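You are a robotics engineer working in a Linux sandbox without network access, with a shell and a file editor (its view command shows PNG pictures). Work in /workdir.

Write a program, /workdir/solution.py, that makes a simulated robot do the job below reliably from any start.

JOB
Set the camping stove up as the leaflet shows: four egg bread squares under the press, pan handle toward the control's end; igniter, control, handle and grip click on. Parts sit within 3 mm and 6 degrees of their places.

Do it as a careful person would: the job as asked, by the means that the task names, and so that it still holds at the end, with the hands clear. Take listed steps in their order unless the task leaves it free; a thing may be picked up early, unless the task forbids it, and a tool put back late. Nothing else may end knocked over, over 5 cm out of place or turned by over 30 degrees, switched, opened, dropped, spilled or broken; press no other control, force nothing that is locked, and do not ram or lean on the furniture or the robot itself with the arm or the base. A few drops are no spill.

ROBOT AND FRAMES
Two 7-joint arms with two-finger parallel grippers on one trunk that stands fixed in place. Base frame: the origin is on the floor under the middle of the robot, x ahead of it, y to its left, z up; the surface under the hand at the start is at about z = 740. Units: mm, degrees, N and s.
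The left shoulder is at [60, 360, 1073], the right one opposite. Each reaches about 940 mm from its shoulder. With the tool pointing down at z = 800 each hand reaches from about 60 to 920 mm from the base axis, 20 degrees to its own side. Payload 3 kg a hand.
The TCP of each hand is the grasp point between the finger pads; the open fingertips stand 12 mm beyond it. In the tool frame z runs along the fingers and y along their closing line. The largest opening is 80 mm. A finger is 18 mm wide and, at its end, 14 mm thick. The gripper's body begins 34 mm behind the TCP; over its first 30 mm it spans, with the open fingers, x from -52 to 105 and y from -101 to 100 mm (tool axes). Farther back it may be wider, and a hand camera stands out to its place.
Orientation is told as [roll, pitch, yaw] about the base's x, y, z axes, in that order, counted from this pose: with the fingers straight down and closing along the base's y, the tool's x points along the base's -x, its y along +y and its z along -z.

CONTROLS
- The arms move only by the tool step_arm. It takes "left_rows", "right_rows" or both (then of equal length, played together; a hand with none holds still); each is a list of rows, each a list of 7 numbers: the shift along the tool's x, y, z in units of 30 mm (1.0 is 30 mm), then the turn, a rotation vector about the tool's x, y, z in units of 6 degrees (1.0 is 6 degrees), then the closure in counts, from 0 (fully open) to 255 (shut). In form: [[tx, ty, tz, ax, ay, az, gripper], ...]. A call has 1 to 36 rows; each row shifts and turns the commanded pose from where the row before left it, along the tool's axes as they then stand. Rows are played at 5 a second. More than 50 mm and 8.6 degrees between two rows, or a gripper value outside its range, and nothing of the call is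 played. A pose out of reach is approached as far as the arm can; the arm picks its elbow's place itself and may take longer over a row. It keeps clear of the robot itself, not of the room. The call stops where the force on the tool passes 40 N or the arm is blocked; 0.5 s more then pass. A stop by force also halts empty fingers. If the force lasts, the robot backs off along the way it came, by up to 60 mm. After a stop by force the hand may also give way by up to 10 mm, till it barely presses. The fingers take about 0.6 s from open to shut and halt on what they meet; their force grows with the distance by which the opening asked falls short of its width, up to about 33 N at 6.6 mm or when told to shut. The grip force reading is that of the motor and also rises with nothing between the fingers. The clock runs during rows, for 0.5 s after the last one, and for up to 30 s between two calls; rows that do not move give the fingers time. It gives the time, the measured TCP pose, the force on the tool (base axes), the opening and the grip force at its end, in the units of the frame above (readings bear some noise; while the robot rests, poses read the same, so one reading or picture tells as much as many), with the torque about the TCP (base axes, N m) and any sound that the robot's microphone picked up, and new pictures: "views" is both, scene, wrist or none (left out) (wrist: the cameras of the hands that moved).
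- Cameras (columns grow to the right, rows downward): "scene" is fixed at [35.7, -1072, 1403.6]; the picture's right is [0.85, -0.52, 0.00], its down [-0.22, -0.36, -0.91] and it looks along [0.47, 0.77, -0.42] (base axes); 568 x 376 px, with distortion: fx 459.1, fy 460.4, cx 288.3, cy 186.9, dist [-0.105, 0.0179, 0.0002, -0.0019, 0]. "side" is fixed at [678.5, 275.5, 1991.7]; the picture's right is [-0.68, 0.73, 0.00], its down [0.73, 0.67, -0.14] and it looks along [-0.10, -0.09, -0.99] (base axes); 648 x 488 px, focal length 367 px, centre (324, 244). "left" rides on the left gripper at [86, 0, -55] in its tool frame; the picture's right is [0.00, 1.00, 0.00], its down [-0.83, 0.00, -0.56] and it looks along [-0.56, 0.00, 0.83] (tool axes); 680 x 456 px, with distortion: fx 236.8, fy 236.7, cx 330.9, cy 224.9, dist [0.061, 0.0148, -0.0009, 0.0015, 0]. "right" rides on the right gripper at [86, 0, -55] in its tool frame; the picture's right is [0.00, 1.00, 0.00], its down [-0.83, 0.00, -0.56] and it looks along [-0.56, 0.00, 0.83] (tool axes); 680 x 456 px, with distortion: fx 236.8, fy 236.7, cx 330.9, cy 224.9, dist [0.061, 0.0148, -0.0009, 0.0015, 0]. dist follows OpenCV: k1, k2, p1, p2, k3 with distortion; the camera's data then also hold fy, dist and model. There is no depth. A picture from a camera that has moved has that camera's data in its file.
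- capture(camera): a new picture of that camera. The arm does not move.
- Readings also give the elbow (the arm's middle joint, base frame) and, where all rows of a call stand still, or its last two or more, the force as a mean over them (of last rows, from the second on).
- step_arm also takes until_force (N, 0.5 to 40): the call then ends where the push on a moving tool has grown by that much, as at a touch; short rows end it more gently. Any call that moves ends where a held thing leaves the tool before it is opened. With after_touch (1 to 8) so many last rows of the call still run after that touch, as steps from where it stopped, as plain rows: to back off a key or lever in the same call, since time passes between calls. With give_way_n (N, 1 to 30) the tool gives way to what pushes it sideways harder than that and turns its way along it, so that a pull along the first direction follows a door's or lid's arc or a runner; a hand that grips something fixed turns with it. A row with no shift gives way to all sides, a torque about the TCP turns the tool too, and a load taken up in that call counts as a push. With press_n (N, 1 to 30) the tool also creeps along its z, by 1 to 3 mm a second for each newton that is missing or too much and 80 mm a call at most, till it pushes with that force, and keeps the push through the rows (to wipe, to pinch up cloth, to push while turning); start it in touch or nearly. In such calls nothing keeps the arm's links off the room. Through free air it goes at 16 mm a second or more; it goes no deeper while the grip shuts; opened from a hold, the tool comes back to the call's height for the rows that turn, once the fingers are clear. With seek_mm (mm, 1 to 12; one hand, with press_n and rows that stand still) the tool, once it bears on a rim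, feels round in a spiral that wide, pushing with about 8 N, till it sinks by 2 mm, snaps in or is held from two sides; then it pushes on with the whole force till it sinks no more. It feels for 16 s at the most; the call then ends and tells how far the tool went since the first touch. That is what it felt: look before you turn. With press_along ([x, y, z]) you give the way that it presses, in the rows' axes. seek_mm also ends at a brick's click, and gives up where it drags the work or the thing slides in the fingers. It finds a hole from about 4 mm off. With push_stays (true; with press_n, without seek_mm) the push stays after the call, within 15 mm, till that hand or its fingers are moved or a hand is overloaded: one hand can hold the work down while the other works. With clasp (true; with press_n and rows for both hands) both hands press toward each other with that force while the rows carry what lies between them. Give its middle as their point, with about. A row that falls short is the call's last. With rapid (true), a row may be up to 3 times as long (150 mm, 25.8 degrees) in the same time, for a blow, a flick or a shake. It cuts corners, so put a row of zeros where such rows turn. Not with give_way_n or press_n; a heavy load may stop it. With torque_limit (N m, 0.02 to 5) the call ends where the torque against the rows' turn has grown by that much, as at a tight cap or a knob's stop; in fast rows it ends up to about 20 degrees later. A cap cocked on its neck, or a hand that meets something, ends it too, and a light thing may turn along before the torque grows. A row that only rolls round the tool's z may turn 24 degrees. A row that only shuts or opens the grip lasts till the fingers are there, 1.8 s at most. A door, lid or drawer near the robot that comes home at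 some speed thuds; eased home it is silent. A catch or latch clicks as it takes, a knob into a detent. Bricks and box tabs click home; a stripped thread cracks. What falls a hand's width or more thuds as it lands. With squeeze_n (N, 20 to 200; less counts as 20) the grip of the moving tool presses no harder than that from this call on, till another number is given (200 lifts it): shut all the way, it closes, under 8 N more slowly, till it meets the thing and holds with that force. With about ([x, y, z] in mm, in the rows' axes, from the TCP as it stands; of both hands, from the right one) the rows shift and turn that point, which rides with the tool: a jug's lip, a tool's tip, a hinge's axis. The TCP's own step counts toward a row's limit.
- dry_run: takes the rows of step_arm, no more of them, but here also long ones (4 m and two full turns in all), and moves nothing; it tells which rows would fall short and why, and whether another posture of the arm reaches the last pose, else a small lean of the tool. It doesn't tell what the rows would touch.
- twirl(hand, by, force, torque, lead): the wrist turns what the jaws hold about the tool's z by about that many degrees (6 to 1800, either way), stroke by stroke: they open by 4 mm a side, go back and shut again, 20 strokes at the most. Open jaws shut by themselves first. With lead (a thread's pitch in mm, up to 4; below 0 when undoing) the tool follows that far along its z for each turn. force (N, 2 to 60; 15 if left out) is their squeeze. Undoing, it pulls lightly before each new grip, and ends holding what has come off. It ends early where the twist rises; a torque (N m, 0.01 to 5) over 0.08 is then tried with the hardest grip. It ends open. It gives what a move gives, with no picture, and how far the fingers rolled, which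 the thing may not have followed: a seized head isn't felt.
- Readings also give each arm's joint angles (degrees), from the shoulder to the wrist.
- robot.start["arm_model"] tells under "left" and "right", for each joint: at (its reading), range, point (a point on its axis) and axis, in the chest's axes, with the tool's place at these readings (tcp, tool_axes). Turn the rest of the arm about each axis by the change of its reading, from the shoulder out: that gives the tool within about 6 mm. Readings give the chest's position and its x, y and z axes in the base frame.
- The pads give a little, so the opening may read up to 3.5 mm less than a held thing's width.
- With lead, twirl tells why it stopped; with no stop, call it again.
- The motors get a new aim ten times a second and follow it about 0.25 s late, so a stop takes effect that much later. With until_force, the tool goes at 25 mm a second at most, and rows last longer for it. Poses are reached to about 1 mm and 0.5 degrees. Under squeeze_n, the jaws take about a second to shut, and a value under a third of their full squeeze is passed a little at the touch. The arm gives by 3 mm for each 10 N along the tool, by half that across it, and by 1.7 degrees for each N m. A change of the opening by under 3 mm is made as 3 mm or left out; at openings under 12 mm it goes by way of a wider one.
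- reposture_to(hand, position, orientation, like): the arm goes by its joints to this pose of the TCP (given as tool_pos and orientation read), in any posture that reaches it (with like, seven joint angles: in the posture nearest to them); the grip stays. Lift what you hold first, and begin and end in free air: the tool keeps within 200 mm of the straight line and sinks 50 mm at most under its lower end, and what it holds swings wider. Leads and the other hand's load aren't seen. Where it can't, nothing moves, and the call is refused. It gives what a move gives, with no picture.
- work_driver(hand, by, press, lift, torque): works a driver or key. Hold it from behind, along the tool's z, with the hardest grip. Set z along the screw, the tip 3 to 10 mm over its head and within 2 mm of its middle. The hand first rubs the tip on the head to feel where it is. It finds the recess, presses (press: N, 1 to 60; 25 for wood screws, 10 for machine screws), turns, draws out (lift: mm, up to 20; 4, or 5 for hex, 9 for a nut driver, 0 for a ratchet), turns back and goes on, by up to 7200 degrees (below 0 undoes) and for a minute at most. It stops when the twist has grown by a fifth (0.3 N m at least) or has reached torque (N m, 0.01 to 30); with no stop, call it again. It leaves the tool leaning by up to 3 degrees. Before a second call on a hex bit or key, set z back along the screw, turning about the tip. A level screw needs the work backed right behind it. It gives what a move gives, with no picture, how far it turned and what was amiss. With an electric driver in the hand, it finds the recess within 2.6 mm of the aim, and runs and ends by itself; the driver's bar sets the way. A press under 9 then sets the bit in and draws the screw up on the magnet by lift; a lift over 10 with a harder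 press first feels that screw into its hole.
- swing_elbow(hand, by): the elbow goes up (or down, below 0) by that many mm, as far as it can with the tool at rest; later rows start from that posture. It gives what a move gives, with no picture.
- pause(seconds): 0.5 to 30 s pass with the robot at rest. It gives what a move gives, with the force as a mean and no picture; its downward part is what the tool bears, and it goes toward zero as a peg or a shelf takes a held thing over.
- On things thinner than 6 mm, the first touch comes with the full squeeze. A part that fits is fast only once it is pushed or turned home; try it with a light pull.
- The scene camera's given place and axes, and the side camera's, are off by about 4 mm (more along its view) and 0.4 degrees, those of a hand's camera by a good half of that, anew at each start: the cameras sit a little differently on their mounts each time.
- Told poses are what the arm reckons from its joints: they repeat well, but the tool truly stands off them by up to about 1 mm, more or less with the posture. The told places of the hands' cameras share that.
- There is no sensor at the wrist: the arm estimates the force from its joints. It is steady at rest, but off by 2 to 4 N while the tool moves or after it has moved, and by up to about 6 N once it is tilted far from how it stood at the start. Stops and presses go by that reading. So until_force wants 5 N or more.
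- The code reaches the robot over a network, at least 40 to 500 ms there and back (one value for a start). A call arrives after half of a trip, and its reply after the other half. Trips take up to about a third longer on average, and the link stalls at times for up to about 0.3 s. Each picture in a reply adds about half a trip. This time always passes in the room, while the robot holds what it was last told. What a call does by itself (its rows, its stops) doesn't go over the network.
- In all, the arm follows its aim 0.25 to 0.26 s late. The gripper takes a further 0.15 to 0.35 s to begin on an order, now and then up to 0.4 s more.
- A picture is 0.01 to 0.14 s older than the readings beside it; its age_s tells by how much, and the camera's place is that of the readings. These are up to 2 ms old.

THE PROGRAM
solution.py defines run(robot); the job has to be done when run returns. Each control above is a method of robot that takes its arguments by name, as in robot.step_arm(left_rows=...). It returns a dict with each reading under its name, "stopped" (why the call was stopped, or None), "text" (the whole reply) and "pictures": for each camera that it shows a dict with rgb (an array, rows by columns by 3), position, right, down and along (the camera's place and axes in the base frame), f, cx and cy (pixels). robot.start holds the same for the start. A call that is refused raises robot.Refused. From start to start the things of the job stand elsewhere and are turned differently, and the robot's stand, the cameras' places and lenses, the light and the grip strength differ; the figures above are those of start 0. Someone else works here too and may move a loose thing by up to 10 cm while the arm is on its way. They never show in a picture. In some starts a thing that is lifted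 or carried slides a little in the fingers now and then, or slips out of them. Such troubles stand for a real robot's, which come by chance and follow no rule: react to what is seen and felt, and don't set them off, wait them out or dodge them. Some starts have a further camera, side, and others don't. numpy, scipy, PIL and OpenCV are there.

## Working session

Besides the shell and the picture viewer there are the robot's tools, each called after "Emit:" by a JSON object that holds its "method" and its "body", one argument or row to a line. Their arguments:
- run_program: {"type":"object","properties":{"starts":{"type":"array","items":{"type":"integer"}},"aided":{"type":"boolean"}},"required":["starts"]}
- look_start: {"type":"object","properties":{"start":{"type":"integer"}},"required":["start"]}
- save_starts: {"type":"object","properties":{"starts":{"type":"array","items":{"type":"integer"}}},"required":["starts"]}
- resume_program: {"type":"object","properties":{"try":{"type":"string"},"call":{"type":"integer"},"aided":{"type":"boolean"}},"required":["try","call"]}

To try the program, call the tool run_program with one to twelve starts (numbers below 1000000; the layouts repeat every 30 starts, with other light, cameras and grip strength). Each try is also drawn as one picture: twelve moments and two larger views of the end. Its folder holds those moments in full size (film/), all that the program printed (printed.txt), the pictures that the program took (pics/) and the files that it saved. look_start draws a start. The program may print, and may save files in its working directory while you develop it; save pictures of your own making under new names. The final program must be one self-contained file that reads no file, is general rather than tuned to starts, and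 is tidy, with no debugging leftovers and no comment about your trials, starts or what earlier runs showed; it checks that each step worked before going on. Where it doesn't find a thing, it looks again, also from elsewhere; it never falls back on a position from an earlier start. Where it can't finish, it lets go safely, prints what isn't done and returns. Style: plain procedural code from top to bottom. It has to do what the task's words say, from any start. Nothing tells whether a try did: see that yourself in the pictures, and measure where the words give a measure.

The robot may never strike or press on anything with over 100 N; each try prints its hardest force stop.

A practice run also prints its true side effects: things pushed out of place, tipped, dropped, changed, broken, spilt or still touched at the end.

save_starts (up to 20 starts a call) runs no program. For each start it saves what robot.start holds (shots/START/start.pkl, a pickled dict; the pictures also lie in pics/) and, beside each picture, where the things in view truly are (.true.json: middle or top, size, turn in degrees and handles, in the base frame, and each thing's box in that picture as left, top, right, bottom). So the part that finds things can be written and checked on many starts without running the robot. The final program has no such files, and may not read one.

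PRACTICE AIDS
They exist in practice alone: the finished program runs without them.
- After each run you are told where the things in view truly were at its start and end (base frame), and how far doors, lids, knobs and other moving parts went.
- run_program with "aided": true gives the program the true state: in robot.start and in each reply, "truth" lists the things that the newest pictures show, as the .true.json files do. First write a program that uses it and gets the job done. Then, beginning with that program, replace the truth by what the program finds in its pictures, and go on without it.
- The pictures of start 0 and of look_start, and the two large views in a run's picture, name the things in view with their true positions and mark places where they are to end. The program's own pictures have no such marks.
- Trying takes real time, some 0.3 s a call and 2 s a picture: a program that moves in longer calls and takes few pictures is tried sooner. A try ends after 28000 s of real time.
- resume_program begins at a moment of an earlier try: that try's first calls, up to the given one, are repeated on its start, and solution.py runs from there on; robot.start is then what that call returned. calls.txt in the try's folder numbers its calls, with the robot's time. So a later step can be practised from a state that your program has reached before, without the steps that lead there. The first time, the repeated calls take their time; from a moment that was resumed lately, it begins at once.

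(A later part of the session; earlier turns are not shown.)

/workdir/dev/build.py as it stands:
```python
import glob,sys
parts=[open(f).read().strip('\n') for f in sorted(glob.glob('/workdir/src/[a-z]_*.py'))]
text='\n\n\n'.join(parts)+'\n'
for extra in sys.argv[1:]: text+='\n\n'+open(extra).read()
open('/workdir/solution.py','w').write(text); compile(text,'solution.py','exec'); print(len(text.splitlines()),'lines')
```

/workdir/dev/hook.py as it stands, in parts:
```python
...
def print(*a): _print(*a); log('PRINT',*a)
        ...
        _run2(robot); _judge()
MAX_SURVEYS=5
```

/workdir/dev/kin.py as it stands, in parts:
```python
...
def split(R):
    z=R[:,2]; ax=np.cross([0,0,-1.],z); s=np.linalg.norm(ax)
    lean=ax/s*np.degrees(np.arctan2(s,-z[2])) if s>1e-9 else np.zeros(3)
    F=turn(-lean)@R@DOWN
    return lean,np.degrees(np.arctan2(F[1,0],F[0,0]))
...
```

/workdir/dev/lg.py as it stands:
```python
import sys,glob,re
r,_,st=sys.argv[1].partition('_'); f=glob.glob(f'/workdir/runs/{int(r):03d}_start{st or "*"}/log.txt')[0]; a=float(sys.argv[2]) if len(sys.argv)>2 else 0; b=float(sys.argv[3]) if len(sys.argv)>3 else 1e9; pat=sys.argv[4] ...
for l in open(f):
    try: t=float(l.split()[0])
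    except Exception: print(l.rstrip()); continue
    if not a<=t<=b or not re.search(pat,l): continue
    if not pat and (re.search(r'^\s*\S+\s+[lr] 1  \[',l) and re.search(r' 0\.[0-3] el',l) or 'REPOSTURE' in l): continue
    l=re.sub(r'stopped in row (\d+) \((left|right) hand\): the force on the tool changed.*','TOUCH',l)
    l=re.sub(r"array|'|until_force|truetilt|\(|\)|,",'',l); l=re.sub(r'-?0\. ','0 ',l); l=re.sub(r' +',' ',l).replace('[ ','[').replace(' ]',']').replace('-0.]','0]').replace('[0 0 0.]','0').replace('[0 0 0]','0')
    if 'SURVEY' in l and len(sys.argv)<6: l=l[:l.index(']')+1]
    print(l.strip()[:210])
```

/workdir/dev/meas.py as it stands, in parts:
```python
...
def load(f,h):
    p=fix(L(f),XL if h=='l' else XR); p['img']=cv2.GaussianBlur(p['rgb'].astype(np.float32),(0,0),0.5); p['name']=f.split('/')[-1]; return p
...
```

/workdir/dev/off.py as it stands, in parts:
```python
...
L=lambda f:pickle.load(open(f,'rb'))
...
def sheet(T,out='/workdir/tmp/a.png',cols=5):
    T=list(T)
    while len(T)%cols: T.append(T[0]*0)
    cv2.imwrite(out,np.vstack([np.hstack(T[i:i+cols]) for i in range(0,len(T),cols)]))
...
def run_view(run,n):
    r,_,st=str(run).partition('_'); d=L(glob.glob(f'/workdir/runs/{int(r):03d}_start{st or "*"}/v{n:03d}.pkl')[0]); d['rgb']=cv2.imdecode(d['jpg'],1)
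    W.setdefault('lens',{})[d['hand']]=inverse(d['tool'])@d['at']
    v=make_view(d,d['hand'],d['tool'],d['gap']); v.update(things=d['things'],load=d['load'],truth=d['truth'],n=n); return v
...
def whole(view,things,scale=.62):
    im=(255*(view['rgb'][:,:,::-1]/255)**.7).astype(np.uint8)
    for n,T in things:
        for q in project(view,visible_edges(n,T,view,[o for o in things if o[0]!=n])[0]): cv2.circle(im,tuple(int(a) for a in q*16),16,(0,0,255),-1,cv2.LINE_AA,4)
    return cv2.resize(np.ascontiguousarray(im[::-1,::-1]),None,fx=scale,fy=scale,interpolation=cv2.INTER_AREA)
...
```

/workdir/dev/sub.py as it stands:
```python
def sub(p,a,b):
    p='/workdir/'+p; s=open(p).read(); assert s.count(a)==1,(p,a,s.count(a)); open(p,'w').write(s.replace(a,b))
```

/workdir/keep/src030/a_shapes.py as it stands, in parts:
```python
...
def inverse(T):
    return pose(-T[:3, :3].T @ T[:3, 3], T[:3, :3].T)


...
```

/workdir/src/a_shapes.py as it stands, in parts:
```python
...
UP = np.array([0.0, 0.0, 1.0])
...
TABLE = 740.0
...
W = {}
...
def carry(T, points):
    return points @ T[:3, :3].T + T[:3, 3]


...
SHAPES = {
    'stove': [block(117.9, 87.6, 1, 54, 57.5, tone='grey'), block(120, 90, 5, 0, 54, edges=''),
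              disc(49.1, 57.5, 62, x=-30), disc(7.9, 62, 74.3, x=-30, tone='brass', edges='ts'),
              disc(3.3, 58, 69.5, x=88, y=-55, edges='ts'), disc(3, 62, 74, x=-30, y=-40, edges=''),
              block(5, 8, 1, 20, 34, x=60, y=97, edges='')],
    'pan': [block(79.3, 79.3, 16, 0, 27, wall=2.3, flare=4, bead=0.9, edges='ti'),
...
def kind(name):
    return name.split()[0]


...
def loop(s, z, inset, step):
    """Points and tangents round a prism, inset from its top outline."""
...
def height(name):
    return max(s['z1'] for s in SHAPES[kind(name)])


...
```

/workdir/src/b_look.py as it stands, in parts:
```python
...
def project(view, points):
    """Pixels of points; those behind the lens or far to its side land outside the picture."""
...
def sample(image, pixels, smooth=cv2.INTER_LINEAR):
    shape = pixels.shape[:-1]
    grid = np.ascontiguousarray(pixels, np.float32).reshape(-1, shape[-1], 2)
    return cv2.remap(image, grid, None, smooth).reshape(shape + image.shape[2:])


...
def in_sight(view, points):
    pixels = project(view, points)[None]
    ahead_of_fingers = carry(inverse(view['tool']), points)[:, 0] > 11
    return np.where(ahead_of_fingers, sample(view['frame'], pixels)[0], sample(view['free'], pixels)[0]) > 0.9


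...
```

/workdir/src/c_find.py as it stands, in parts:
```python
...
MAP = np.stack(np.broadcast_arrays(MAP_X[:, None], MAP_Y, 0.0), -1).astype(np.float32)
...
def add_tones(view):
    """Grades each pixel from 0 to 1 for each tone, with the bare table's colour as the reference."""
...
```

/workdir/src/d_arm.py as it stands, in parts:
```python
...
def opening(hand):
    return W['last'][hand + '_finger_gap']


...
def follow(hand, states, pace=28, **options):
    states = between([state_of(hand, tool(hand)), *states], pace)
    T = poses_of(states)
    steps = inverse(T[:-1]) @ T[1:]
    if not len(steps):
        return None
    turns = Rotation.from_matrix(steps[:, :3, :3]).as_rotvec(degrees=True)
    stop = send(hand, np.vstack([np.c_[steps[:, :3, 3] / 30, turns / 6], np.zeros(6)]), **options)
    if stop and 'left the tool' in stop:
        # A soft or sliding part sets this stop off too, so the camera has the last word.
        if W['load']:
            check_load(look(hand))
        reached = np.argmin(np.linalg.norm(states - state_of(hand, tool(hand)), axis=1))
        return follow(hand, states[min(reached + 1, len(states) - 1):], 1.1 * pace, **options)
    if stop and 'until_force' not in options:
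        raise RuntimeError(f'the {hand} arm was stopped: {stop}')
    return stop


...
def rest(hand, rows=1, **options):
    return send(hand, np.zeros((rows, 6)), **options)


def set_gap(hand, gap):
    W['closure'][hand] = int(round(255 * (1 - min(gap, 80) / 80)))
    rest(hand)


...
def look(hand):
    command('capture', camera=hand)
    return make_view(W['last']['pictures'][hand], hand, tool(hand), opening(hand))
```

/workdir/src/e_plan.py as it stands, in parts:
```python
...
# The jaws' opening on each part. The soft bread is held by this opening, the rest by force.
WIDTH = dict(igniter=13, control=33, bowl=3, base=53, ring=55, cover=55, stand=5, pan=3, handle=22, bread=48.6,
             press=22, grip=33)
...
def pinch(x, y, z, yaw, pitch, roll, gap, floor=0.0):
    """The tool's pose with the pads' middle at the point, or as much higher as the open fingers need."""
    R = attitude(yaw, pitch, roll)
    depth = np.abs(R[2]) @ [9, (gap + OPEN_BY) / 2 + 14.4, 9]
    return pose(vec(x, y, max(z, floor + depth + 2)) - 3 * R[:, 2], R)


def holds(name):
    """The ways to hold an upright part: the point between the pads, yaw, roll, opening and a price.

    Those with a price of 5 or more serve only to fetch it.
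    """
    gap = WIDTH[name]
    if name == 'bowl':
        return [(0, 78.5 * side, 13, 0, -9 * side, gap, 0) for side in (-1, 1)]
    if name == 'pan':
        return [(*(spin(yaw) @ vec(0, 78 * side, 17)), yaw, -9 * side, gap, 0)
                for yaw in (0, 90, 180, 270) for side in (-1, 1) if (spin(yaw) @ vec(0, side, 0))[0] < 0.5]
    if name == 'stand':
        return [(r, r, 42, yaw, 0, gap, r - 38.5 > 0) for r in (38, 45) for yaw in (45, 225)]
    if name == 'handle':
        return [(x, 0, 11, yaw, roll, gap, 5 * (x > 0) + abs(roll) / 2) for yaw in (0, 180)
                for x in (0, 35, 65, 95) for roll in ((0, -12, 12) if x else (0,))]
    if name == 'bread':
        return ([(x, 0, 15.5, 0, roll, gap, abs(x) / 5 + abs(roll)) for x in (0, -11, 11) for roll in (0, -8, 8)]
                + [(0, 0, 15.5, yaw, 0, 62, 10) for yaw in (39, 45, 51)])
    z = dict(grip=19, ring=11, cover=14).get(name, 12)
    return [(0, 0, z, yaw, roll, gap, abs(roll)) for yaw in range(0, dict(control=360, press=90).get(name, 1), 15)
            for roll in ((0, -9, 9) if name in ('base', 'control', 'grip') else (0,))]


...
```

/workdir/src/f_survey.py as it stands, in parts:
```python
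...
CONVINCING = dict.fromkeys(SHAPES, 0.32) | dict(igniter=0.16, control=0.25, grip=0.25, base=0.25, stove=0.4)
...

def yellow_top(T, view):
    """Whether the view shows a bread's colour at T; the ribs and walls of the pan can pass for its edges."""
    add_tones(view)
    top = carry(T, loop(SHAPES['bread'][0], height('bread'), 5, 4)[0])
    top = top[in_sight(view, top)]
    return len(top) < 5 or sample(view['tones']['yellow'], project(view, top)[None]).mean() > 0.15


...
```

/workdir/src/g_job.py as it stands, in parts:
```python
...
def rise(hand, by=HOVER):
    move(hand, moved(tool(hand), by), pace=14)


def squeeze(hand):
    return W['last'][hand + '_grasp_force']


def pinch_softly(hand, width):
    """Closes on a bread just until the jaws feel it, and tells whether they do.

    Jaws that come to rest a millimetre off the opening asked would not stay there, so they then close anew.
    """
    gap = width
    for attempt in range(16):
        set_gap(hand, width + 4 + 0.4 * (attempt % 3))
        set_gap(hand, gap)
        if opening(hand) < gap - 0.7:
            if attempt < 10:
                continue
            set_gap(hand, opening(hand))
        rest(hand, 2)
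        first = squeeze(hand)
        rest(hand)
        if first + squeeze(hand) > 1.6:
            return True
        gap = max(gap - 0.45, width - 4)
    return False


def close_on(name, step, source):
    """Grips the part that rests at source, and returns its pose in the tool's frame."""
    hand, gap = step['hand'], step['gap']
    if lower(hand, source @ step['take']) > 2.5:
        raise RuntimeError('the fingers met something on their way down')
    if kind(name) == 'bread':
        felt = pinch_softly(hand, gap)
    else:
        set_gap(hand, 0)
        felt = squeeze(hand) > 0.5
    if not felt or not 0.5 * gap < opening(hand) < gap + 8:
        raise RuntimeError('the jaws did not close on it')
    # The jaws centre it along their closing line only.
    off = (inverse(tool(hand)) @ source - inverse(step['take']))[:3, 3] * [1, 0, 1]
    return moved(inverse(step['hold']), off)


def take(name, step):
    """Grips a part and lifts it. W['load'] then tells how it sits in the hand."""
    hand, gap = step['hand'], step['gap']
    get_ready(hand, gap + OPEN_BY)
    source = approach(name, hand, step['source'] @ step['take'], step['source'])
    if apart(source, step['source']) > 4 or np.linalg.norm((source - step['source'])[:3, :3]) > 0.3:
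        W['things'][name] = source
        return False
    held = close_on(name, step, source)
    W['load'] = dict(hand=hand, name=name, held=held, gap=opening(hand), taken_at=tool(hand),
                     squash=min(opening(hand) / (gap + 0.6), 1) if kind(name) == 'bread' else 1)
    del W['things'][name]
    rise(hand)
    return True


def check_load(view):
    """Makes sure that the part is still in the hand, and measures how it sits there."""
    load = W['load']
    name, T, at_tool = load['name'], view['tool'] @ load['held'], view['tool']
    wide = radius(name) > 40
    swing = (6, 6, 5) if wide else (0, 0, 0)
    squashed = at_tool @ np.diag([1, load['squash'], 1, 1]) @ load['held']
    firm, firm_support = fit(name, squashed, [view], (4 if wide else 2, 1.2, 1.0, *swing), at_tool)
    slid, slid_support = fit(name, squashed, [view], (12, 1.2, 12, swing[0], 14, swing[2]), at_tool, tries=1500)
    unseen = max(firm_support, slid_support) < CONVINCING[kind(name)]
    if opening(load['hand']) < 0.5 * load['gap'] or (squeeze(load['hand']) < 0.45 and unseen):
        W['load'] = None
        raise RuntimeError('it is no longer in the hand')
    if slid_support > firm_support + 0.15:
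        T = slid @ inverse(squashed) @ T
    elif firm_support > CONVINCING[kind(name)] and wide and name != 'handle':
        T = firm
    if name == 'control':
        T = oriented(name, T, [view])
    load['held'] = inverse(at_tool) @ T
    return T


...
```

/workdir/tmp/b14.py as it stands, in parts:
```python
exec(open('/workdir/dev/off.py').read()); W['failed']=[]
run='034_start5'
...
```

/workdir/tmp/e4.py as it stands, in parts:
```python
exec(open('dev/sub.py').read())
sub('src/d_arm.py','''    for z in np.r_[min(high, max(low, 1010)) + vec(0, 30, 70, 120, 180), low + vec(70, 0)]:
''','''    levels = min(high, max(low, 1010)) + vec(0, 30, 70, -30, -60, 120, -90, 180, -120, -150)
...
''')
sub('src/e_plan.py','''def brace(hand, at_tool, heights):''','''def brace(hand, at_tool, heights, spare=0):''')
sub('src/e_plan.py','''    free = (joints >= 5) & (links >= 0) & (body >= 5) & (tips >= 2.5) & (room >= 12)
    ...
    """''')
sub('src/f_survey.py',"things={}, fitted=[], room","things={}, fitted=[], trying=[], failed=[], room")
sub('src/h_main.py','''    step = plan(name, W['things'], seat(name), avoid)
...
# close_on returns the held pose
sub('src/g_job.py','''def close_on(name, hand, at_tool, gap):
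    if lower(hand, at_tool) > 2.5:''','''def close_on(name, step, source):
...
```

```bash
cd /workdir && cat > tmp/e.py <<'EOF'
exec(open('dev/sub.py').read())
s=open('src/g_job.py').read()
a=s.index('def pinch_softly'); b=s.index('def close_on')
s=s[:a]+'''def pinch_softly(hand, width):
    """Closes on a bread just until the jaws bear on it.

    Jaws that come to rest a millimetre off the opening asked would not stay there.
    """
    for attempt in range(12):
        set_gap(hand, width + 4.3 + 0.4 * (attempt % 3))
        set_gap(hand, width - 0.3 * (attempt > 3))
        if opening(hand) < width - 0.8:
            set_gap(hand, opening(hand) + 0.6)
        rest(hand, 2)
        if width - 3 < opening(hand) < width + 0.8:
            return


'''+s[b:]
open('src/g_job.py','w').write(s)
sub('src/g_job.py','''        felt = pinch_softly(hand, gap)
    else:
        set_gap(hand, 0)
        felt = squeeze(hand) > 0.5
    if not felt or not 0.5 * gap < opening(hand) < gap + 8:
''','''        pinch_softly(hand, gap - min(0.4 * len(W['failed']) // 2, 0.8))
    else:
        set_gap(hand, 0)
    if not 0.5 * gap < opening(hand) < gap + 8:
''')
sub('src/g_job.py',"gap - min(0.4 * len(W['failed']) // 2, 0.8)","gap - min(0.15 * len(W['failed']), 0.9)")
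sub('src/g_job.py','''    rise(hand)
    return True
''','''    rise(hand)
    check_load(look(hand))
    return True
''')
sub('src/g_job.py','''    unseen = max(firm_support, slid_support) < CONVINCING[kind(name)]
    if opening(load['hand']) < 0.5 * load['gap'] or (squeeze(load['hand']) < 0.45 and unseen):
        W['load'] = None
        raise RuntimeError('it is no longer in the hand')
    if slid_support > firm_support + 0.15:
        T = slid @ inverse(squashed) @ T
    elif firm_support > CONVINCING[kind(name)] and wide and name != 'handle':
        T = firm
''','''    if slid_support > firm_support + 0.15:
        T = slid @ inverse(squashed) @ T
    elif firm_support > CONVINCING[kind(name)] and wide and name != 'handle':
        T = firm
    shown = max(firm_support, slid_support) > CONVINCING[kind(name)] and (kind(name) != 'bread' or yellow_top(T, view))
    if opening(load['hand']) < 0.5 * load['gap'] or (squeeze(load['hand']) < 0.45 and not shown):
        W['load'] = None
        raise RuntimeError('it is no longer in the hand')
''')
sub('src/d_arm.py','''        if W['load']:
            check_load(look(hand))
''','''        if W['load']:
            rest(hand, 4)
            check_load(look(hand))
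''')
sub('src/e_plan.py',"bread=48.6,","bread=48.3,")
sub('src/e_plan.py',"(0, 0, 15.5, yaw, 0, 62, 10)","(0, 0, 15.5, yaw, 0, 61, 10)")
EOF
python3 tmp/e.py; grep -n "squash\|4.5 if" src/*.py
cat > tmp/y1.py <<'EOF'
exec(open('/workdir/dev/off.py').read())
for f in sorted(glob.glob('runs/03[45]*/v*.pkl')):
    d=L(f)
    if d['load'] and kind(d['load']['name'])=='bread':
        r=f.split('/')[1]; v=run_view(r.replace('_start','_'),int(f[-7:-4])); T=v['tool']@v['load']['held']; add_tones(v)
        top=carry(T,loop(SHAPES['bread'][0],height('bread'),5,4)[0]); top=top[in_sight(v,top)]
        print(r[-2:],f[-7:-4],len(top),round(float(sample(v['tones']['yellow'],project(v,top)[None]).mean()),2),end=' | ')
EOF
python3 tmp/y1.py
```

```text
src/g_job.py:79:                     squash=min(opening(hand) / (gap + 0.6), 1) if kind(name) == 'bread' else 1)
src/g_job.py:92:    squashed = at_tool @ np.diag([1, load['squash'], 1, 1]) @ load['held']
src/g_job.py:93:    firm, firm_support = fit(name, squashed, [view], (4 if wide else 2, 1.2, 1.0, *swing), at_tool)
src/g_job.py:94:    slid, slid_support = fit(name, squashed, [view], (12, 1.2, 12, swing[0], 14, swing[2]), at_tool, tries=1500)
src/g_job.py:96:        T = slid @ inverse(squashed) @ T
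src/h_main.py:170:    release(seat(name) @ offset, WIDTH[part] + 4.5 if part == 'bread' else None)
t7 016 35 0.99 | t7 022 35 0.93 | t7 050 36 0.87 | t7 054 32 0.87 | t7 058 32 0.74 | t7 062 33 0.94 | t8 023 35 0.0 | t8 032 35 0.94 | t8 079 34 0.95 | t8 080 33 0.97 | t8 084 34 0.95 | t8 088 36 0.62 | t8 092 33 0.9 | t9 045 35 0.98 | t9 049 32 0.97 | t9 053 35 0.65 | t9 057 34 0.79 | 11 025 35 0.73 | 11 026 35 0.75 | 11 029 36 0.96 | 11 055 36 0.97 | 11 059 35 0.93 | 11 063 31 0.67 | 11 067 34 0.78 | 12 044 32 0.87 | 12 048 36 0.98 | 12 052 33 0.83 | 12 056 34 0.18 | 13 024 35 0.9 | 13 027 33 0.86 | 13 052 35 0.95 | 13 056 36 0.92 | 13 060 32 0.92 | 13 065 32 0.6 | 14 089 32 0.71 | 14 093 33 0.0 | 
```

```bash
cd /workdir && cat > tmp/y2.py <<'EOF'
exec(open('/workdir/dev/off.py').read())
for run in ('035_12','034_8'):
  for n in range(1,70,3):
    v=run_view(run,n)
    log = np.log(cv2.GaussianBlur(v['rgb'].astype(np.float32), (0, 0), 1.0) + 6)
    colour = np.dstack([log[..., 0] - log[..., 1], log[..., 1] - log[..., 2], log.mean(2)])
    table = (MAP[::6, ::6] + TABLE * UP).reshape(-1, 3)
    table = table[in_sight(v, table) & (np.linalg.norm(table - v['at'][:3, 3], axis=1) < 520)]
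    seen = sample(colour, project(v, table)[None])[0]
    warm = seen[(seen[:, 0] > 0.13) & (seen[:, 0] < 0.5)]
    print(n,v['hand'][0],len(warm),np.median(warm,0),end=' | ')
  print()
v=run_view('035_12',56); sheet([whole(v,[])],cols=1)
EOF
python3 tmp/y2.py
```

```text
1 l 896 [0.25 0.3  4.69] | 4 l 966 [0.26 0.31 4.73] | 7 r 999 [0.23 0.32 4.45] | 10 r 356 [0.23 0.35 4.21] | 13 l 378 [0.22 0.22 4.65] | 16 r 320 [0.2  0.26 4.57] | 19 r 340 [0.22 0.34 4.14] | 22 l 280 [0.27 0.37 4.45] | 25 r 314 [0.22 0.32 4.41] | 28 r 476 [0.22 0.34 4.29] | 31 r 334 [0.22 0.34 4.53] | 34 l 369 [0.24 0.27 4.55] | 37 l 240 [0.26 0.36 4.25] | 40 r 672 [0.24 0.32 4.25] | 43 r 225 [0.19 0.21 4.55] | 46 r 559 [0.23 0.44 4.1 ] | 49 r 446 [0.22 0.35 4.46] | 52 l 740 [0.24 0.28 4.86] | 55 l 450 [0.27 0.36 4.18] | 58 l 610 [0.26 0.34 4.32] | 61 l 1112 [0.26 0.31 4.66] | 64 r 1062 [0.22 0.3  4.58] | Traceback (most recent call last):
  File "/workdir/tmp/y2.py", line 4, in <module>
    v=run_view(run,n)
  File "<string>", line 60, in run_view
IndexError: list index out of range
```

View /workdir/tmp/a.png

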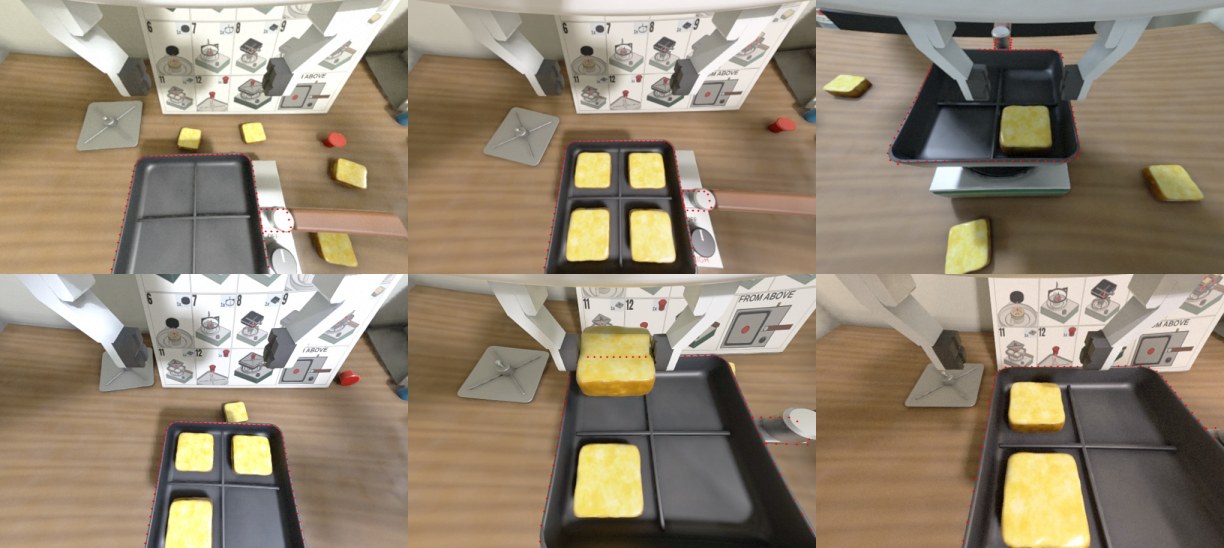

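```bash
cd /workdir && cat > tmp/y2.py <<'EOF'
exec(open('/workdir/dev/off.py').read())
S=[]
for run,n in (('035_12',56),('035_13',65)):
    v=run_view(run,n); add_tones(v); S+= [whole(v,[],.5), cv2.resize(np.dstack([v['tones']['yellow'][::-1,::-1]*255]*3).astype(np.uint8),None,fx=.5,fy=.5)]
    T=v['tool']@v['load']['held']; top=carry(T,loop(SHAPES['bread'][0],height('bread'),5,4)[0]); c=np.log(sample(v['soft']-19,project(v,top)[None])[0]); print(np.median(c[:,0]-c[:,1]),np.median(c[:,1]-c[:,2]),np.median(c))
sheet(S,cols=4)
EOF
python3 tmp/y2.py
```

```text
0.06380582 0.32292438 4.837848
0.11914134 0.71412015 4.7105083
```

View /workdir/tmp/a.png

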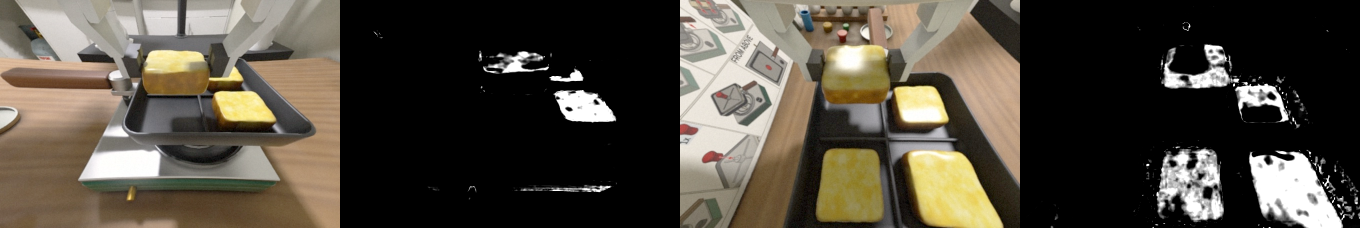

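```bash
cd /workdir && cat > tmp/e.py <<'EOF'
exec(open('dev/sub.py').read())
sub('src/f_survey.py','''def yellow_top(T, view):
    """Whether the view shows a bread's colour at T; the ribs and walls of the pan can pass for its edges."""
    add_tones(view)
    top = carry(T, loop(SHAPES['bread'][0], height('bread'), 5, 4)[0])
    top = top[in_sight(view, top)]
    return len(top) < 5 or sample(view['tones']['yellow'], project(view, top)[None]).mean() > 0.15
''','''def golden(T, view):
    """Whether the view shows a bread's colours at T; the ribs and walls of the pan can pass for its edges."""
    add_tones(view)
    points = carry(T, np.vstack([loop(SHAPES['bread'][0], z, 4, 4)[0] for z in (height('bread'), 8)]))
    points = points[in_sight(view, points)]
    tone = np.maximum(view['tones']['yellow'], view['tones']['brass'])
    return len(points) < 10 or sample(tone, project(view, points)[None]).mean() > 0.2
''')
for f in ('src/f_survey.py','src/g_job.py'):
    s=open(f).read().replace('yellow_top','golden'); open(f,'w').write(s)
EOF
python3 tmp/e.py
cat > tmp/y1.py <<'EOF'
exec(open('/workdir/dev/off.py').read())
def sc(T,v):
    points = carry(T, np.vstack([loop(SHAPES['bread'][0], z, 4, 4)[0] for z in (height('bread'), 8)])); points = points[in_sight(v, points)]
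    tone = np.maximum(v['tones']['yellow'], v['tones']['brass'])
    return round(float(sample(tone, project(v, points)[None]).mean()),2) if len(points)>=10 else None
H=[];P=[];N=[]
for f in sorted(glob.glob('runs/03[45]*/v*.pkl')):
    d=L(f); r=f.split('/')[1]
    held=d['load'] and kind(d['load']['name'])=='bread'
    near=[(n,T) for n,T in d['things'].items() if kind(n)=='bread' and np.linalg.norm(T[:3,3]-d['tool'][:3,3])<80]
    if held or near:
        v=run_view(r.replace('_start','_'),int(f[-7:-4])); add_tones(v)
        if held: H.append(sc(v['tool']@v['load']['held'],v))
        elif 'press' not in d['things'] or d['things']['press'][2,3]<800: P+=[sc(T,v) for n,T in near]
        if not held and near and d['gap']>55: N.append(sc(v['tool']@inverse(pinch(0,0,15.5,0,0,0,48)),v))
print(sorted(H)); print(sorted(x for x in P if x is not None)[:25]); print(sorted(x for x in N if x is not None)[-25:])
EOF
python3 tmp/y1.py
```

```text
[0.0, 0.0, 0.36, 0.6, 0.61, 0.65, 0.67, 0.69, 0.76, 0.77, 0.79, 0.85, 0.85, 0.86, 0.86, 0.86, 0.87, 0.88, 0.88, 0.9, 0.91, 0.91, 0.91, 0.91, 0.91, 0.92, 0.93, 0.93, 0.93, 0.94, 0.94, 0.95, 0.96, 0.97, 0.98, 0.98]
[0.46, 0.52, 0.56, 0.65, 0.65, 0.68, 0.7, 0.72, 0.74, 0.74, 0.75, 0.75, 0.76, 0.79, 0.79, 0.81, 0.81, 0.82, 0.82, 0.83, 0.83, 0.85, 0.85, 0.85, 0.86]
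[0.11, 0.11, 0.11, 0.12, 0.13, 0.13, 0.14, 0.16, 0.17, 0.17, 0.17, 0.17, 0.17, 0.18, 0.19, 0.19, 0.19, 0.19, 0.2, 0.24, 0.24, 0.25, 0.25, 0.31, 0.45]
```

```bash
cd /workdir && sed -i 's/project(view, points)\[None\]).mean() > 0.2$/project(view, points)[None]).mean() > 0.27/' src/f_survey.py && sed -i 's/^MAX_SURVEYS=5/MAX_SURVEYS=9/' dev/hook.py && python3 dev/build.py dev/hook.py
```

```text
1881 lines
```

Emit:
{"method": "run_program", "body": {
  "starts": [5,15,16,17],
  "aided": true
}}

```text
start 5: the program ran to its end; ended at 1288 s after 637 calls; force stops 0; side effects: none; picture: runs/037_start5/film.png
truly, at the start (base frame, mm): camping stove middle [525.0, 59.0, 778.0], turned 166.0 degrees; drip bowl middle [639.0, 565.0, 747.0], turned -160.0 degrees; burner base middle [498.0, -122.0, 751.0], turned -162.0 degrees; flame ring middle [690.0, -232.0, 745.0], turned 76.0 degrees; flame cover middle [861.0, -281.0, 747.0], turned 91.0 degrees; pot stand middle [906.0, 537.0, 763.0], turned -5.0 degrees; griddle pan middle [645.0, 323.0, 756.0], turned -15.0 degrees; egg bread square middle [725.0, 137.0, 749.0], turned 13.0 degrees; egg bread square middle [802.0, 136.0, 749.0], turned -89.0 degrees; egg bread square middle [810.0, 11.0, 749.0], turned -83.0 degrees; egg bread square middle [729.0, 37.0, 749.0], turned -76.0 degrees; bread press middle [858.0, 356.0, 757.0], turned -100.0 degrees; igniter middle [756.0, -49.0, 747.0], turned 13.0 degrees; gas control middle [865.0, -199.0, 750.0], turned 8.0 degrees; griddle handle middle [738.0, -123.0, 748.0], turned 162.0 degrees; press grip middle [518.0, -203.0, 753.0], turned -106.0 degrees
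truly, at the end (base frame, mm): camping stove middle [525.0, 59.0, 778.0], turned 166.0 degrees; drip bowl middle [556.0, 59.0, 805.0], turned -176.0 degrees; burner base middle [556.0, 58.0, 813.0], turned -147.0 degrees; flame ring middle [556.0, 59.0, 825.0], turned 32.0 degrees; pot stand middle [555.0, 59.0, 824.0], turned 76.0 degrees; griddle pan middle [539.0, 63.0, 864.0], turned 166.0 degrees; egg bread square middle [725.0, 137.0, 749.0], turned 13.0 degrees; egg bread square middle [802.0, 136.0, 749.0], turned -89.0 degrees; egg bread square middle [810.0, 11.0, 749.0], turned -83.0 degrees; egg bread square middle [729.0, 37.0, 749.0], turned -76.0 degrees; bread press middle [858.0, 356.0, 757.0], turned -100.0 degrees; gas control middle [454.0, 140.0, 809.0], turned 164.0 degrees; griddle handle middle [415.0, -24.0, 748.0], turned 162.0 degrees; press grip middle [518.0, -203.0, 753.0], turned -106.0 degrees; white hen egg middle [635.0, -447.0, 775.0], turned -90.0 degrees; white hen egg middle [575.0, -447.0, 775.0], turned -90.0 degrees
handle: no hand can get at it
handle: no hand can get at it
handle: no hand can get at it
handle: no hand can get at it
handle: no hand can get at it
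handle: no hand can get at it
handle: no hand can get at it
handle: no hand can get at it
handle: no hand can get at it
gave up (dev limit)
TRUE MISFIT bowl 0.5, base 0.6, ring 0.5, cover 1.3, stand 0.9/0, pan 0.9/0, bread 133.8/27 dz-112, bread 206.8/15 dz-112, bread 221.7/21 dz-112, bread 136.7/28 dz-112, press 424.0/4 dz-130, igniter 0.6, control 0.8/-2, handle 122.8/-4 dz-130, grip 264.3 dz-152

start 15: the program ran to its end; ended at 575 s after 263 calls; force stops 0; side effects: none; picture: runs/037_start15/film.png
truly, at the start (base frame, mm): camping stove middle [642.0, -40.0, 778.0], turned -90.0 degrees; drip bowl middle [610.0, 426.0, 747.0], turned -9.0 degrees; burner base middle [462.0, 13.0, 751.0], turned -106.0 degrees; flame ring middle [647.0, -262.0, 745.0], turned -69.0 degrees; flame cover middle [789.0, -343.0, 747.0], turned 101.0 degrees; pot stand middle [828.0, 417.0, 763.0], turned -94.0 degrees; griddle pan middle [546.0, 202.0, 756.0], turned -90.0 degrees; egg bread square middle [757.0, 142.0, 749.0], turned -110.0 degrees; egg bread square middle [791.0, 20.0, 749.0], turned -105.0 degrees; egg bread square middle [780.0, -56.0, 749.0], turned -90.0 degrees; egg bread square middle [799.0, -177.0, 749.0], turned -93.0 degrees; bread press middle [909.0, 205.0, 757.0], turned -179.0 degrees; igniter middle [453.0, -297.0, 747.0], turned 143.0 degrees; gas control middle [568.0, -236.0, 750.0], turned -168.0 degrees; griddle handle middle [439.0, -228.0, 748.0], turned 9.0 degrees; press grip middle [724.0, -225.0, 753.0], turned -51.0 degrees
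truly, at the end (base frame, mm): camping stove middle [642.0, -40.0, 778.0], turned -90.0 degrees; drip bowl middle [610.0, 426.0, 747.0], turned -9.0 degrees; burner base middle [462.0, 13.0, 751.0], turned -106.0 degrees; flame ring middle [647.0, -262.0, 745.0], turned -69.0 degrees; flame cover middle [789.0, -343.0, 747.0], turned 101.0 degrees; pot stand middle [828.0, 417.0, 763.0], turned -94.0 degrees; griddle pan middle [546.0, 202.0, 756.0], turned -90.0 degrees; egg bread square middle [757.0, 142.0, 749.0], turned -110.0 degrees; egg bread square middle [791.0, 20.0, 749.0], turned -105.0 degrees; egg bread square middle [780.0, -56.0, 749.0], turned -90.0 degrees; egg bread square middle [799.0, -177.0, 749.0], turned -93.0 degrees; bread press middle [909.0, 205.0, 757.0], turned -179.0 degrees; igniter middle [695.0, 53.0, 810.0], turned 101.0 degrees; gas control middle [568.0, -236.0, 750.0], turned -168.0 degrees; griddle handle middle [439.0, -228.0, 748.0], turned 9.0 degrees; press grip middle [724.0, -225.0, 753.0], turned -51.0 degrees
igniter: it is no longer in the hand
igniter: no hand can get at it
igniter: no hand can get at it
igniter: no hand can get at it
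igniter: no hand can get at it
igniter: no hand can get at it
igniter: no hand can get at it
igniter: no hand can get at it
igniter: no hand can get at it
gave up (dev limit)
TRUE MISFIT bowl 436.7 dz-58, base 174.5 dz-62, ring 252.3 dz-80, cover 366.9 dz-86, stand 468.6/-4 dz-61, pan 245.2/0 dz-108, bread 142.2/-20 dz-112, bread 118.6/-15 dz-112, bread 107.7/0 dz-112, bread 180.9/-3 dz-112, press 348.3/1 dz-130, igniter 118.2 dz-4, control 108.7/-78 dz-59, handle 277.2/99 dz-130, grip 232.7 dz-152

start 16: the program ran to its end; ended at 1147 s after 596 calls; force stops 0; side effects: none; picture: runs/037_start16/film.png
truly, at the start (base frame, mm): camping stove middle [647.0, -14.0, 778.0], turned -88.0 degrees; drip bowl middle [614.0, 468.0, 747.0], turned 75.0 degrees; burner base middle [582.0, -258.0, 751.0], turned -89.0 degrees; flame ring middle [473.0, 38.0, 745.0], turned -1.0 degrees; flame cover middle [730.0, -331.0, 747.0], turned -11.0 degrees; pot stand middle [871.0, 454.0, 763.0], turned 97.0 degrees; griddle pan middle [533.0, 228.0, 756.0], turned -11.0 degrees; egg bread square middle [796.0, 134.0, 749.0], turned -65.0 degrees; egg bread square middle [799.0, 59.0, 749.0], turned -91.0 degrees; egg bread square middle [792.0, -22.0, 749.0], turned -88.0 degrees; egg bread square middle [797.0, -101.0, 749.0], turned -81.0 degrees; bread press middle [770.0, 276.0, 757.0], turned -78.0 degrees; igniter middle [544.0, -182.0, 747.0], turned 125.0 degrees; gas control middle [766.0, -251.0, 750.0], turned -78.0 degrees; griddle handle middle [691.0, -180.0, 748.0], turned 168.0 degrees; press grip middle [649.0, -271.0, 753.0], turned 119.0 degrees
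truly, at the end (base frame, mm): camping stove middle [647.0, -14.0, 778.0], turned -88.0 degrees; drip bowl middle [640.0, 16.0, 805.0], turned 2.0 degrees; burner base middle [640.0, 16.0, 813.0], turned -103.0 degrees; pot stand middle [640.0, 14.0, 824.0], turned -179.0 degrees; griddle pan middle [640.0, -2.0, 864.0], turned -88.0 degrees; egg bread square middle [602.0, -24.0, 861.0], turned 1.0 degrees; egg bread square middle [599.0, 52.0, 861.0], turned 91.0 degrees; egg bread square middle [678.0, -19.0, 861.0], turned 2.0 degrees; bread press middle [639.0, 14.0, 887.0], turned -89.0 degrees; igniter middle [599.0, 15.0, 814.0], turned -64.0 degrees; gas control middle [587.0, -104.0, 809.0], turned -88.0 degrees; griddle handle middle [644.0, -137.0, 878.0], turned -89.0 degrees; press grip middle [639.0, 14.0, 905.0], turned -15.0 degrees; white hen egg middle [575.0, -497.0, 775.0], turned -90.0 degrees
control: it is no longer where it was
pan: it is no longer in the hand
The stove is set up.
TRUE MISFIT bowl 1.1, base 1.1, ring 1.1, cover 1.3, stand 2.0/-1, pan 1.3/0, bread 1.1/-1, bread 1.6/0, bread 1.1/-1, bread 1.5/0, press 1.7/-1, igniter 0.7, control 1.1/0, handle 1.5/-1, grip 1.7

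start 17: the program ran to its end; ended at 1296 s after 725 calls; force stops 0; side effects: none; picture: runs/037_start17/film.png
truly, at the start (base frame, mm): camping stove middle [597.0, 72.0, 778.0], turned -91.0 degrees; drip bowl middle [607.0, 546.0, 747.0], turned 164.0 degrees; burner base middle [399.0, -39.0, 751.0], turned -88.0 degrees; flame ring middle [574.0, -117.0, 745.0], turned 117.0 degrees; flame cover middle [720.0, -242.0, 747.0], turned 113.0 degrees; pot stand middle [842.0, 565.0, 763.0], turned 140.0 degrees; griddle pan middle [626.0, 298.0, 756.0], turned 177.0 degrees; egg bread square middle [801.0, 245.0, 749.0], turned -154.0 degrees; egg bread square middle [797.0, 160.0, 749.0], turned -106.0 degrees; egg bread square middle [803.0, 76.0, 749.0], turned -95.0 degrees; egg bread square middle [805.0, 9.0, 749.0], turned -91.0 degrees; bread press middle [878.0, 369.0, 757.0], turned 86.0 degrees; igniter middle [878.0, -203.0, 747.0], turned -105.0 degrees; gas control middle [803.0, -113.0, 750.0], turned 159.0 degrees; griddle handle middle [740.0, -88.0, 748.0], turned 87.0 degrees; press grip middle [824.0, -245.0, 753.0], turned 89.0 degrees
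truly, at the end (base frame, mm): camping stove middle [597.0, 72.0, 778.0], turned -91.0 degrees; drip bowl middle [591.0, 103.0, 805.0], turned 133.0 degrees; burner base middle [591.0, 103.0, 813.0], turned -89.0 degrees; pot stand middle [591.0, 103.0, 824.0], turned -1.0 degrees; griddle pan middle [590.0, 87.0, 864.0], turned -91.0 degrees; egg bread square middle [554.0, 142.0, 861.0], turned -91.0 degrees; egg bread square middle [552.0, 68.0, 861.0], turned -91.0 degrees; egg bread square middle [628.0, 66.0, 861.0], turned 179.0 degrees; bread press middle [592.0, 104.0, 887.0], turned -91.0 degrees; gas control middle [534.0, -15.0, 809.0], turned -92.0 degrees; griddle handle middle [587.0, -48.0, 878.0], turned -92.0 degrees; press grip middle [592.0, 104.0, 905.0], turned -62.0 degrees; white hen egg middle [575.0, -397.0, 775.0], turned -90.0 degrees; brown hen egg middle [575.0, -485.0, 775.0], turned -90.0 degrees; white hen egg middle [635.0, -397.0, 775.0], turned -90.0 degrees
igniter: it did not follow the fingers
igniter: it did not follow the fingers
igniter: it did not follow the fingers
igniter: it did not follow the fingers
igniter: it did not follow the fingers
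making way: it is no longer in the hand
The stove is set up.
TRUE MISFIT bowl 1.0, base 1.0, ring 0.5, cover 1.5, stand 1.0/0, pan 1.4/0, bread 0.8/0, bread 1.7/0, bread 2.8/0, bread 2.2/0, press 2.4/0, igniter 0.5, control 0.5/-1, handle 1.3/-1, grip 2.4
```

```bash
cd /workdir && python3 dev/lg.py 037_5 0 900 'PRINT|PLAN|DRAG|SURVEY' | cut -c1-170 | head -40; echo; python3 dev/lg.py 037_15 0 190 | cut -c1-170
```

```text
31.4 SURVEY missing []
31.4 PLAN igniter right layover c36.4 take [758.4 -47.7 753.3 0 0 191.1] put [603.9 -152.4 753.3 0 0 120]
78.0 PLAN igniter right layover c21.4 take [606.1 -153.1 756.2 36.2 21.2 -59.6] put [603.3 -23.4 814.6 46.1 13.3 106.1]
112.4 PLAN igniter right final c3.1 take [600.8 -12.9 812.8 -4.9 1.2 76.1] put [564.7 97.5 817. -2.6 4.3 31.1]
139.2 PLAN control right final c4.6 take [864.1 -199.5 756.1 10.1 -13.7 36.5] put [454.6 140.2 815.1 -4.7 16.3 196.1]
177.9 PLAN handle None
177.9 DRAG handle right [772.5 -130 765.8 0 0 0] [-89.3 11.4 0]
218.0 PLAN handle None
218.0 DRAG handle left [682.5 -117.5 765.8 0 0 64.] [-88.7 15. 0]
265.4 PLAN handle None
265.4 DRAG handle left [600 -105. 765.8 0 0 56.] [-87.2 22.3 0]
289.6 PLAN handle None
289.6 DRAG handle left [477.5 -75. 765.8 0 0 -112.] [-55.3 42.9 0]
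318.5 PLAN handle None
318.5 DRAG handle left [422.5 -30 765.8 0 0 -104.] [45.3 -39.4 0]
338.2 PLAN handle None
338.2 DRAG handle left [487.5 -80 765.8 0 0 -112.] [-82.3 36.5 0]
361.6 PLAN handle None
361.6 DRAG handle left [361.8 -34.6 765.8 0 0 56.] [86.6 -24.5 0]
391.8 PLAN handle None
391.8 DRAG handle left [507.5 -72.5 765.8 0 0 64.] [-86.6 24.5 0]
414.9 PLAN handle None
414.9 DRAG handle left [359.3 -34.6 765.8 0 0 56.] [86.4 -25.2 0]
439.0 PLAN handle None
439.0 DRAG handle left [510 -72.5 765.8 0 0 64.] [-86.7 24.2 0]
462.0 PLAN handle None
462.0 DRAG handle left [359.3 -37.1 765.8 0 0 56.] [86.8 -23.7 0]
486.6 PLAN handle None
486.6 DRAG handle left [502.5 -77.5 765.8 0 0 64.] [-83.2 34.3 0]
509.9 PLAN bowl left final c0.5 take [707.3 526.1 757.7 4.5 7.8 -120] put [612.6 3.4 815.7 6.3 6.5 -134.2]
542.7 PLAN base left final c1.9 take [497.2 -123.1 755.4 9.7 2.6 -75.] put [556.1 58.7 817.4 8.6 5.1 -59.]
566.6 PLAN ring right final c1.6 take [689.2 -231.5 754.7 -5. 0 90] put [555.9 59.3 834.7 -3.6 3.5 45.9]
604.3 PLAN cover right final c3.6 take [859.8 -280.2 757. -8.7 -5. -60] put [555.9 58. 843. -2.7 9.6 195.9]
640.6 PLAN handle None
640.6 DRAG handle left [359.3 -29.6 765.8 0 0 56.] [85.9 -26.8 0]
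685.7 PLAN handle None
685.7 DRAG handle right [490 -67.5 765.8 0 0 72.] [-32.2 23.8 0]
721.8 PLAN handle None
721.8 DRAG handle left [383.3 -18.3 765.8 0 0 -104.] [47.4 -16. 0]
754.2 PLAN handle None

33.0 pin same [0.47 -0.03 0.26 0.04 0.0 0.0 0.14 0.0]
33.0 SURVEY missing []
33.0 PLAN igniter right layover c36.8 take [451.9 -296.2 756.2 18.7 23.5 -38.5] put [401.4 -113.2 756.2 -15. 26. 30]
55.4 fit igniter v [8] s=0.46 d [0.7 0.2 0] [0 0 1.1] | err [0.4 0] z 7.0 yaw 0.0 90
55.4 pin same [0.52 -0.02]
59.8 r 9 {: 7} [452.4 -296.1 756.0] F [0.7 0.4 -0.4] gap 30.3 0.1 el11
61.1 r 1 [452.4 -296.1 756.1] F [0.6 0.4 -0.4] gap 12.9 39.2 el11
62.8 load igniter prior | err [0.1 0] z 7.2 yaw 0.0 90 gap 12.9
62.8 fit igniter v [9] s=0.25 d [0.4 -0.2 -0.1] 0 | err [0.5 -0.2] z 7.1 yaw 0.0 90
62.8 fit igniter v [9] s=0.26 d [0.6 -0.3 -0.3] [-0.1 -0.1 0] | err [0.6 -0.3] z 6.9 yaw 0.0 90
67.4 load igniter prior | err [0.1 0.5] z 7.3 yaw 0.0 90 gap 12.9
67.4 fit igniter v [10] s=0.34 d [0.4 0.1 0] 0 | err [0.4 0.7] z 7.2 yaw 0.0 90
67.4 fit igniter v [10] s=0.36 d [0.2 0 0.2] [-0.3 0.6 0] | err [0.3 0.6] z 7.5 yaw 0.0 90
71.7 r 9 {: 5} [401.2 -112.7 756.0] F [-0.5 -0.7 -1.1] gap 12.9 39.7 el40 TOUCH
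74.5 fit igniter v [11] s=0.51 d [-0.8 1.4 0] [0 0 0.3] | err [0.7 -0.2] z 8.0 yaw 0.0 90
74.5 pin same [1.09 0.08]
74.5 PLAN igniter left layover c20.2 take [397.6 -113.6 756.2 21.2 -36.3 -149.7] put [694.7 61.1 814.6 -48. 0 -90]
99.5 fit igniter v [12] s=0.57 d [-1.2 -0.3 0] [0 0 0.2] | err [-0.4 -0.5] z 8.0 yaw 0.0 90
99.5 pin same [1.78 0.03]
103.6 l 8 {: 7} [396.0 -113.6 756.0] F [-3.0 -3.3 1.8] gap 30.3 0.1 el1
104.9 l 1 [397.0 -113.3 755.7] F [-3.0 -3.1 1.5] gap 12.9 38.9 el1
106.7 load igniter prior | err [-0.6 0.2] z 8.3 yaw 0.0 90 gap 12.9
106.7 fit igniter v [13] s=0.39 d [0.1 0.1 0] 0 | err [-0.5 0.3] z 8.3 yaw 0.0 90
106.7 fit igniter v [13] s=0.44 d [-0.3 0 -1.7] [-2.2 3.7 0] | err [-0.9 0.2] z 6.6 yaw 0.0 90
113.9 load igniter prior | err [-0.4 -0.5] z 0.6 yaw 0.0 0 gap 12.9
113.9 fit igniter v [14] s=0.38 d [0 0.2 -0.4] 0 | err [-0.4 -0.2] z 0.2 yaw 0.0 0
113.9 fit igniter v [14] s=0.44 d [0 0.8 -0.7] [-4.1 0 0] | err [-0.4 1.2] z -0.1 yaw 0.0 0
118.2 l 9 {: 5} [695.3 61.2 814.7] F [1.2 0.0 2.5] gap 12.9 39.3 el53 TOUCH
121.1 fit igniter v [15] s=0.43 d [0.4 -1.3 0] 0 | err [0 -2.4] z -0.2 yaw 0.0 0
121.1 PLAN igniter left final c3.0 take [695.3 50.6 812.8 0 5. 0] put [594.9 -10.2 817. 2.5 4.3 -30]
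129.1 fit igniter v [16] s=0.44 d [0.4 1.8 0] 0 | err [0.4 -0.6] z -0.2 yaw 0.0 0
133.5 l 9 {: 7} [695.7 52.4 812.5] F [-0.6 -0.3 0.1] gap 29.9 0.0 el21
134.8 l 1 [695.6 52.4 812.5] F [-0.5 -0.6 0.1] gap 13.6 39.2 el21
136.1 l 5 [695.5 52.7 857.4] F [0.9 -0.6 -0.4] gap 0.0 29.9 el20 stopped in row 4 left hand: the held thing left the tool; the commanded pose is now the measured one
137.6 load igniter prior | err [0.5 -0.2] z 44.5 yaw 0.0 0 gap 0.0
137.6 fit igniter v [17] s=0.00 d 0 0 | err [0.5 -0.2] z 44.5 yaw 0.0 0
137.6 fit igniter v [17] s=0.00 d 0 0 | err [0.5 -0.2] z 44.5 yaw 0.0 0
137.6 PRINT igniter: it is no longer in the hand
175.8 pin same [0.08 -0.12 0.02 -0.01 0.08 -0.04 0.05 -0.02]
175.8 SURVEY missing []
175.8 PLAN igniter None
175.8 DRAG igniter None
175.8 PRINT igniter: no hand can get at it
```

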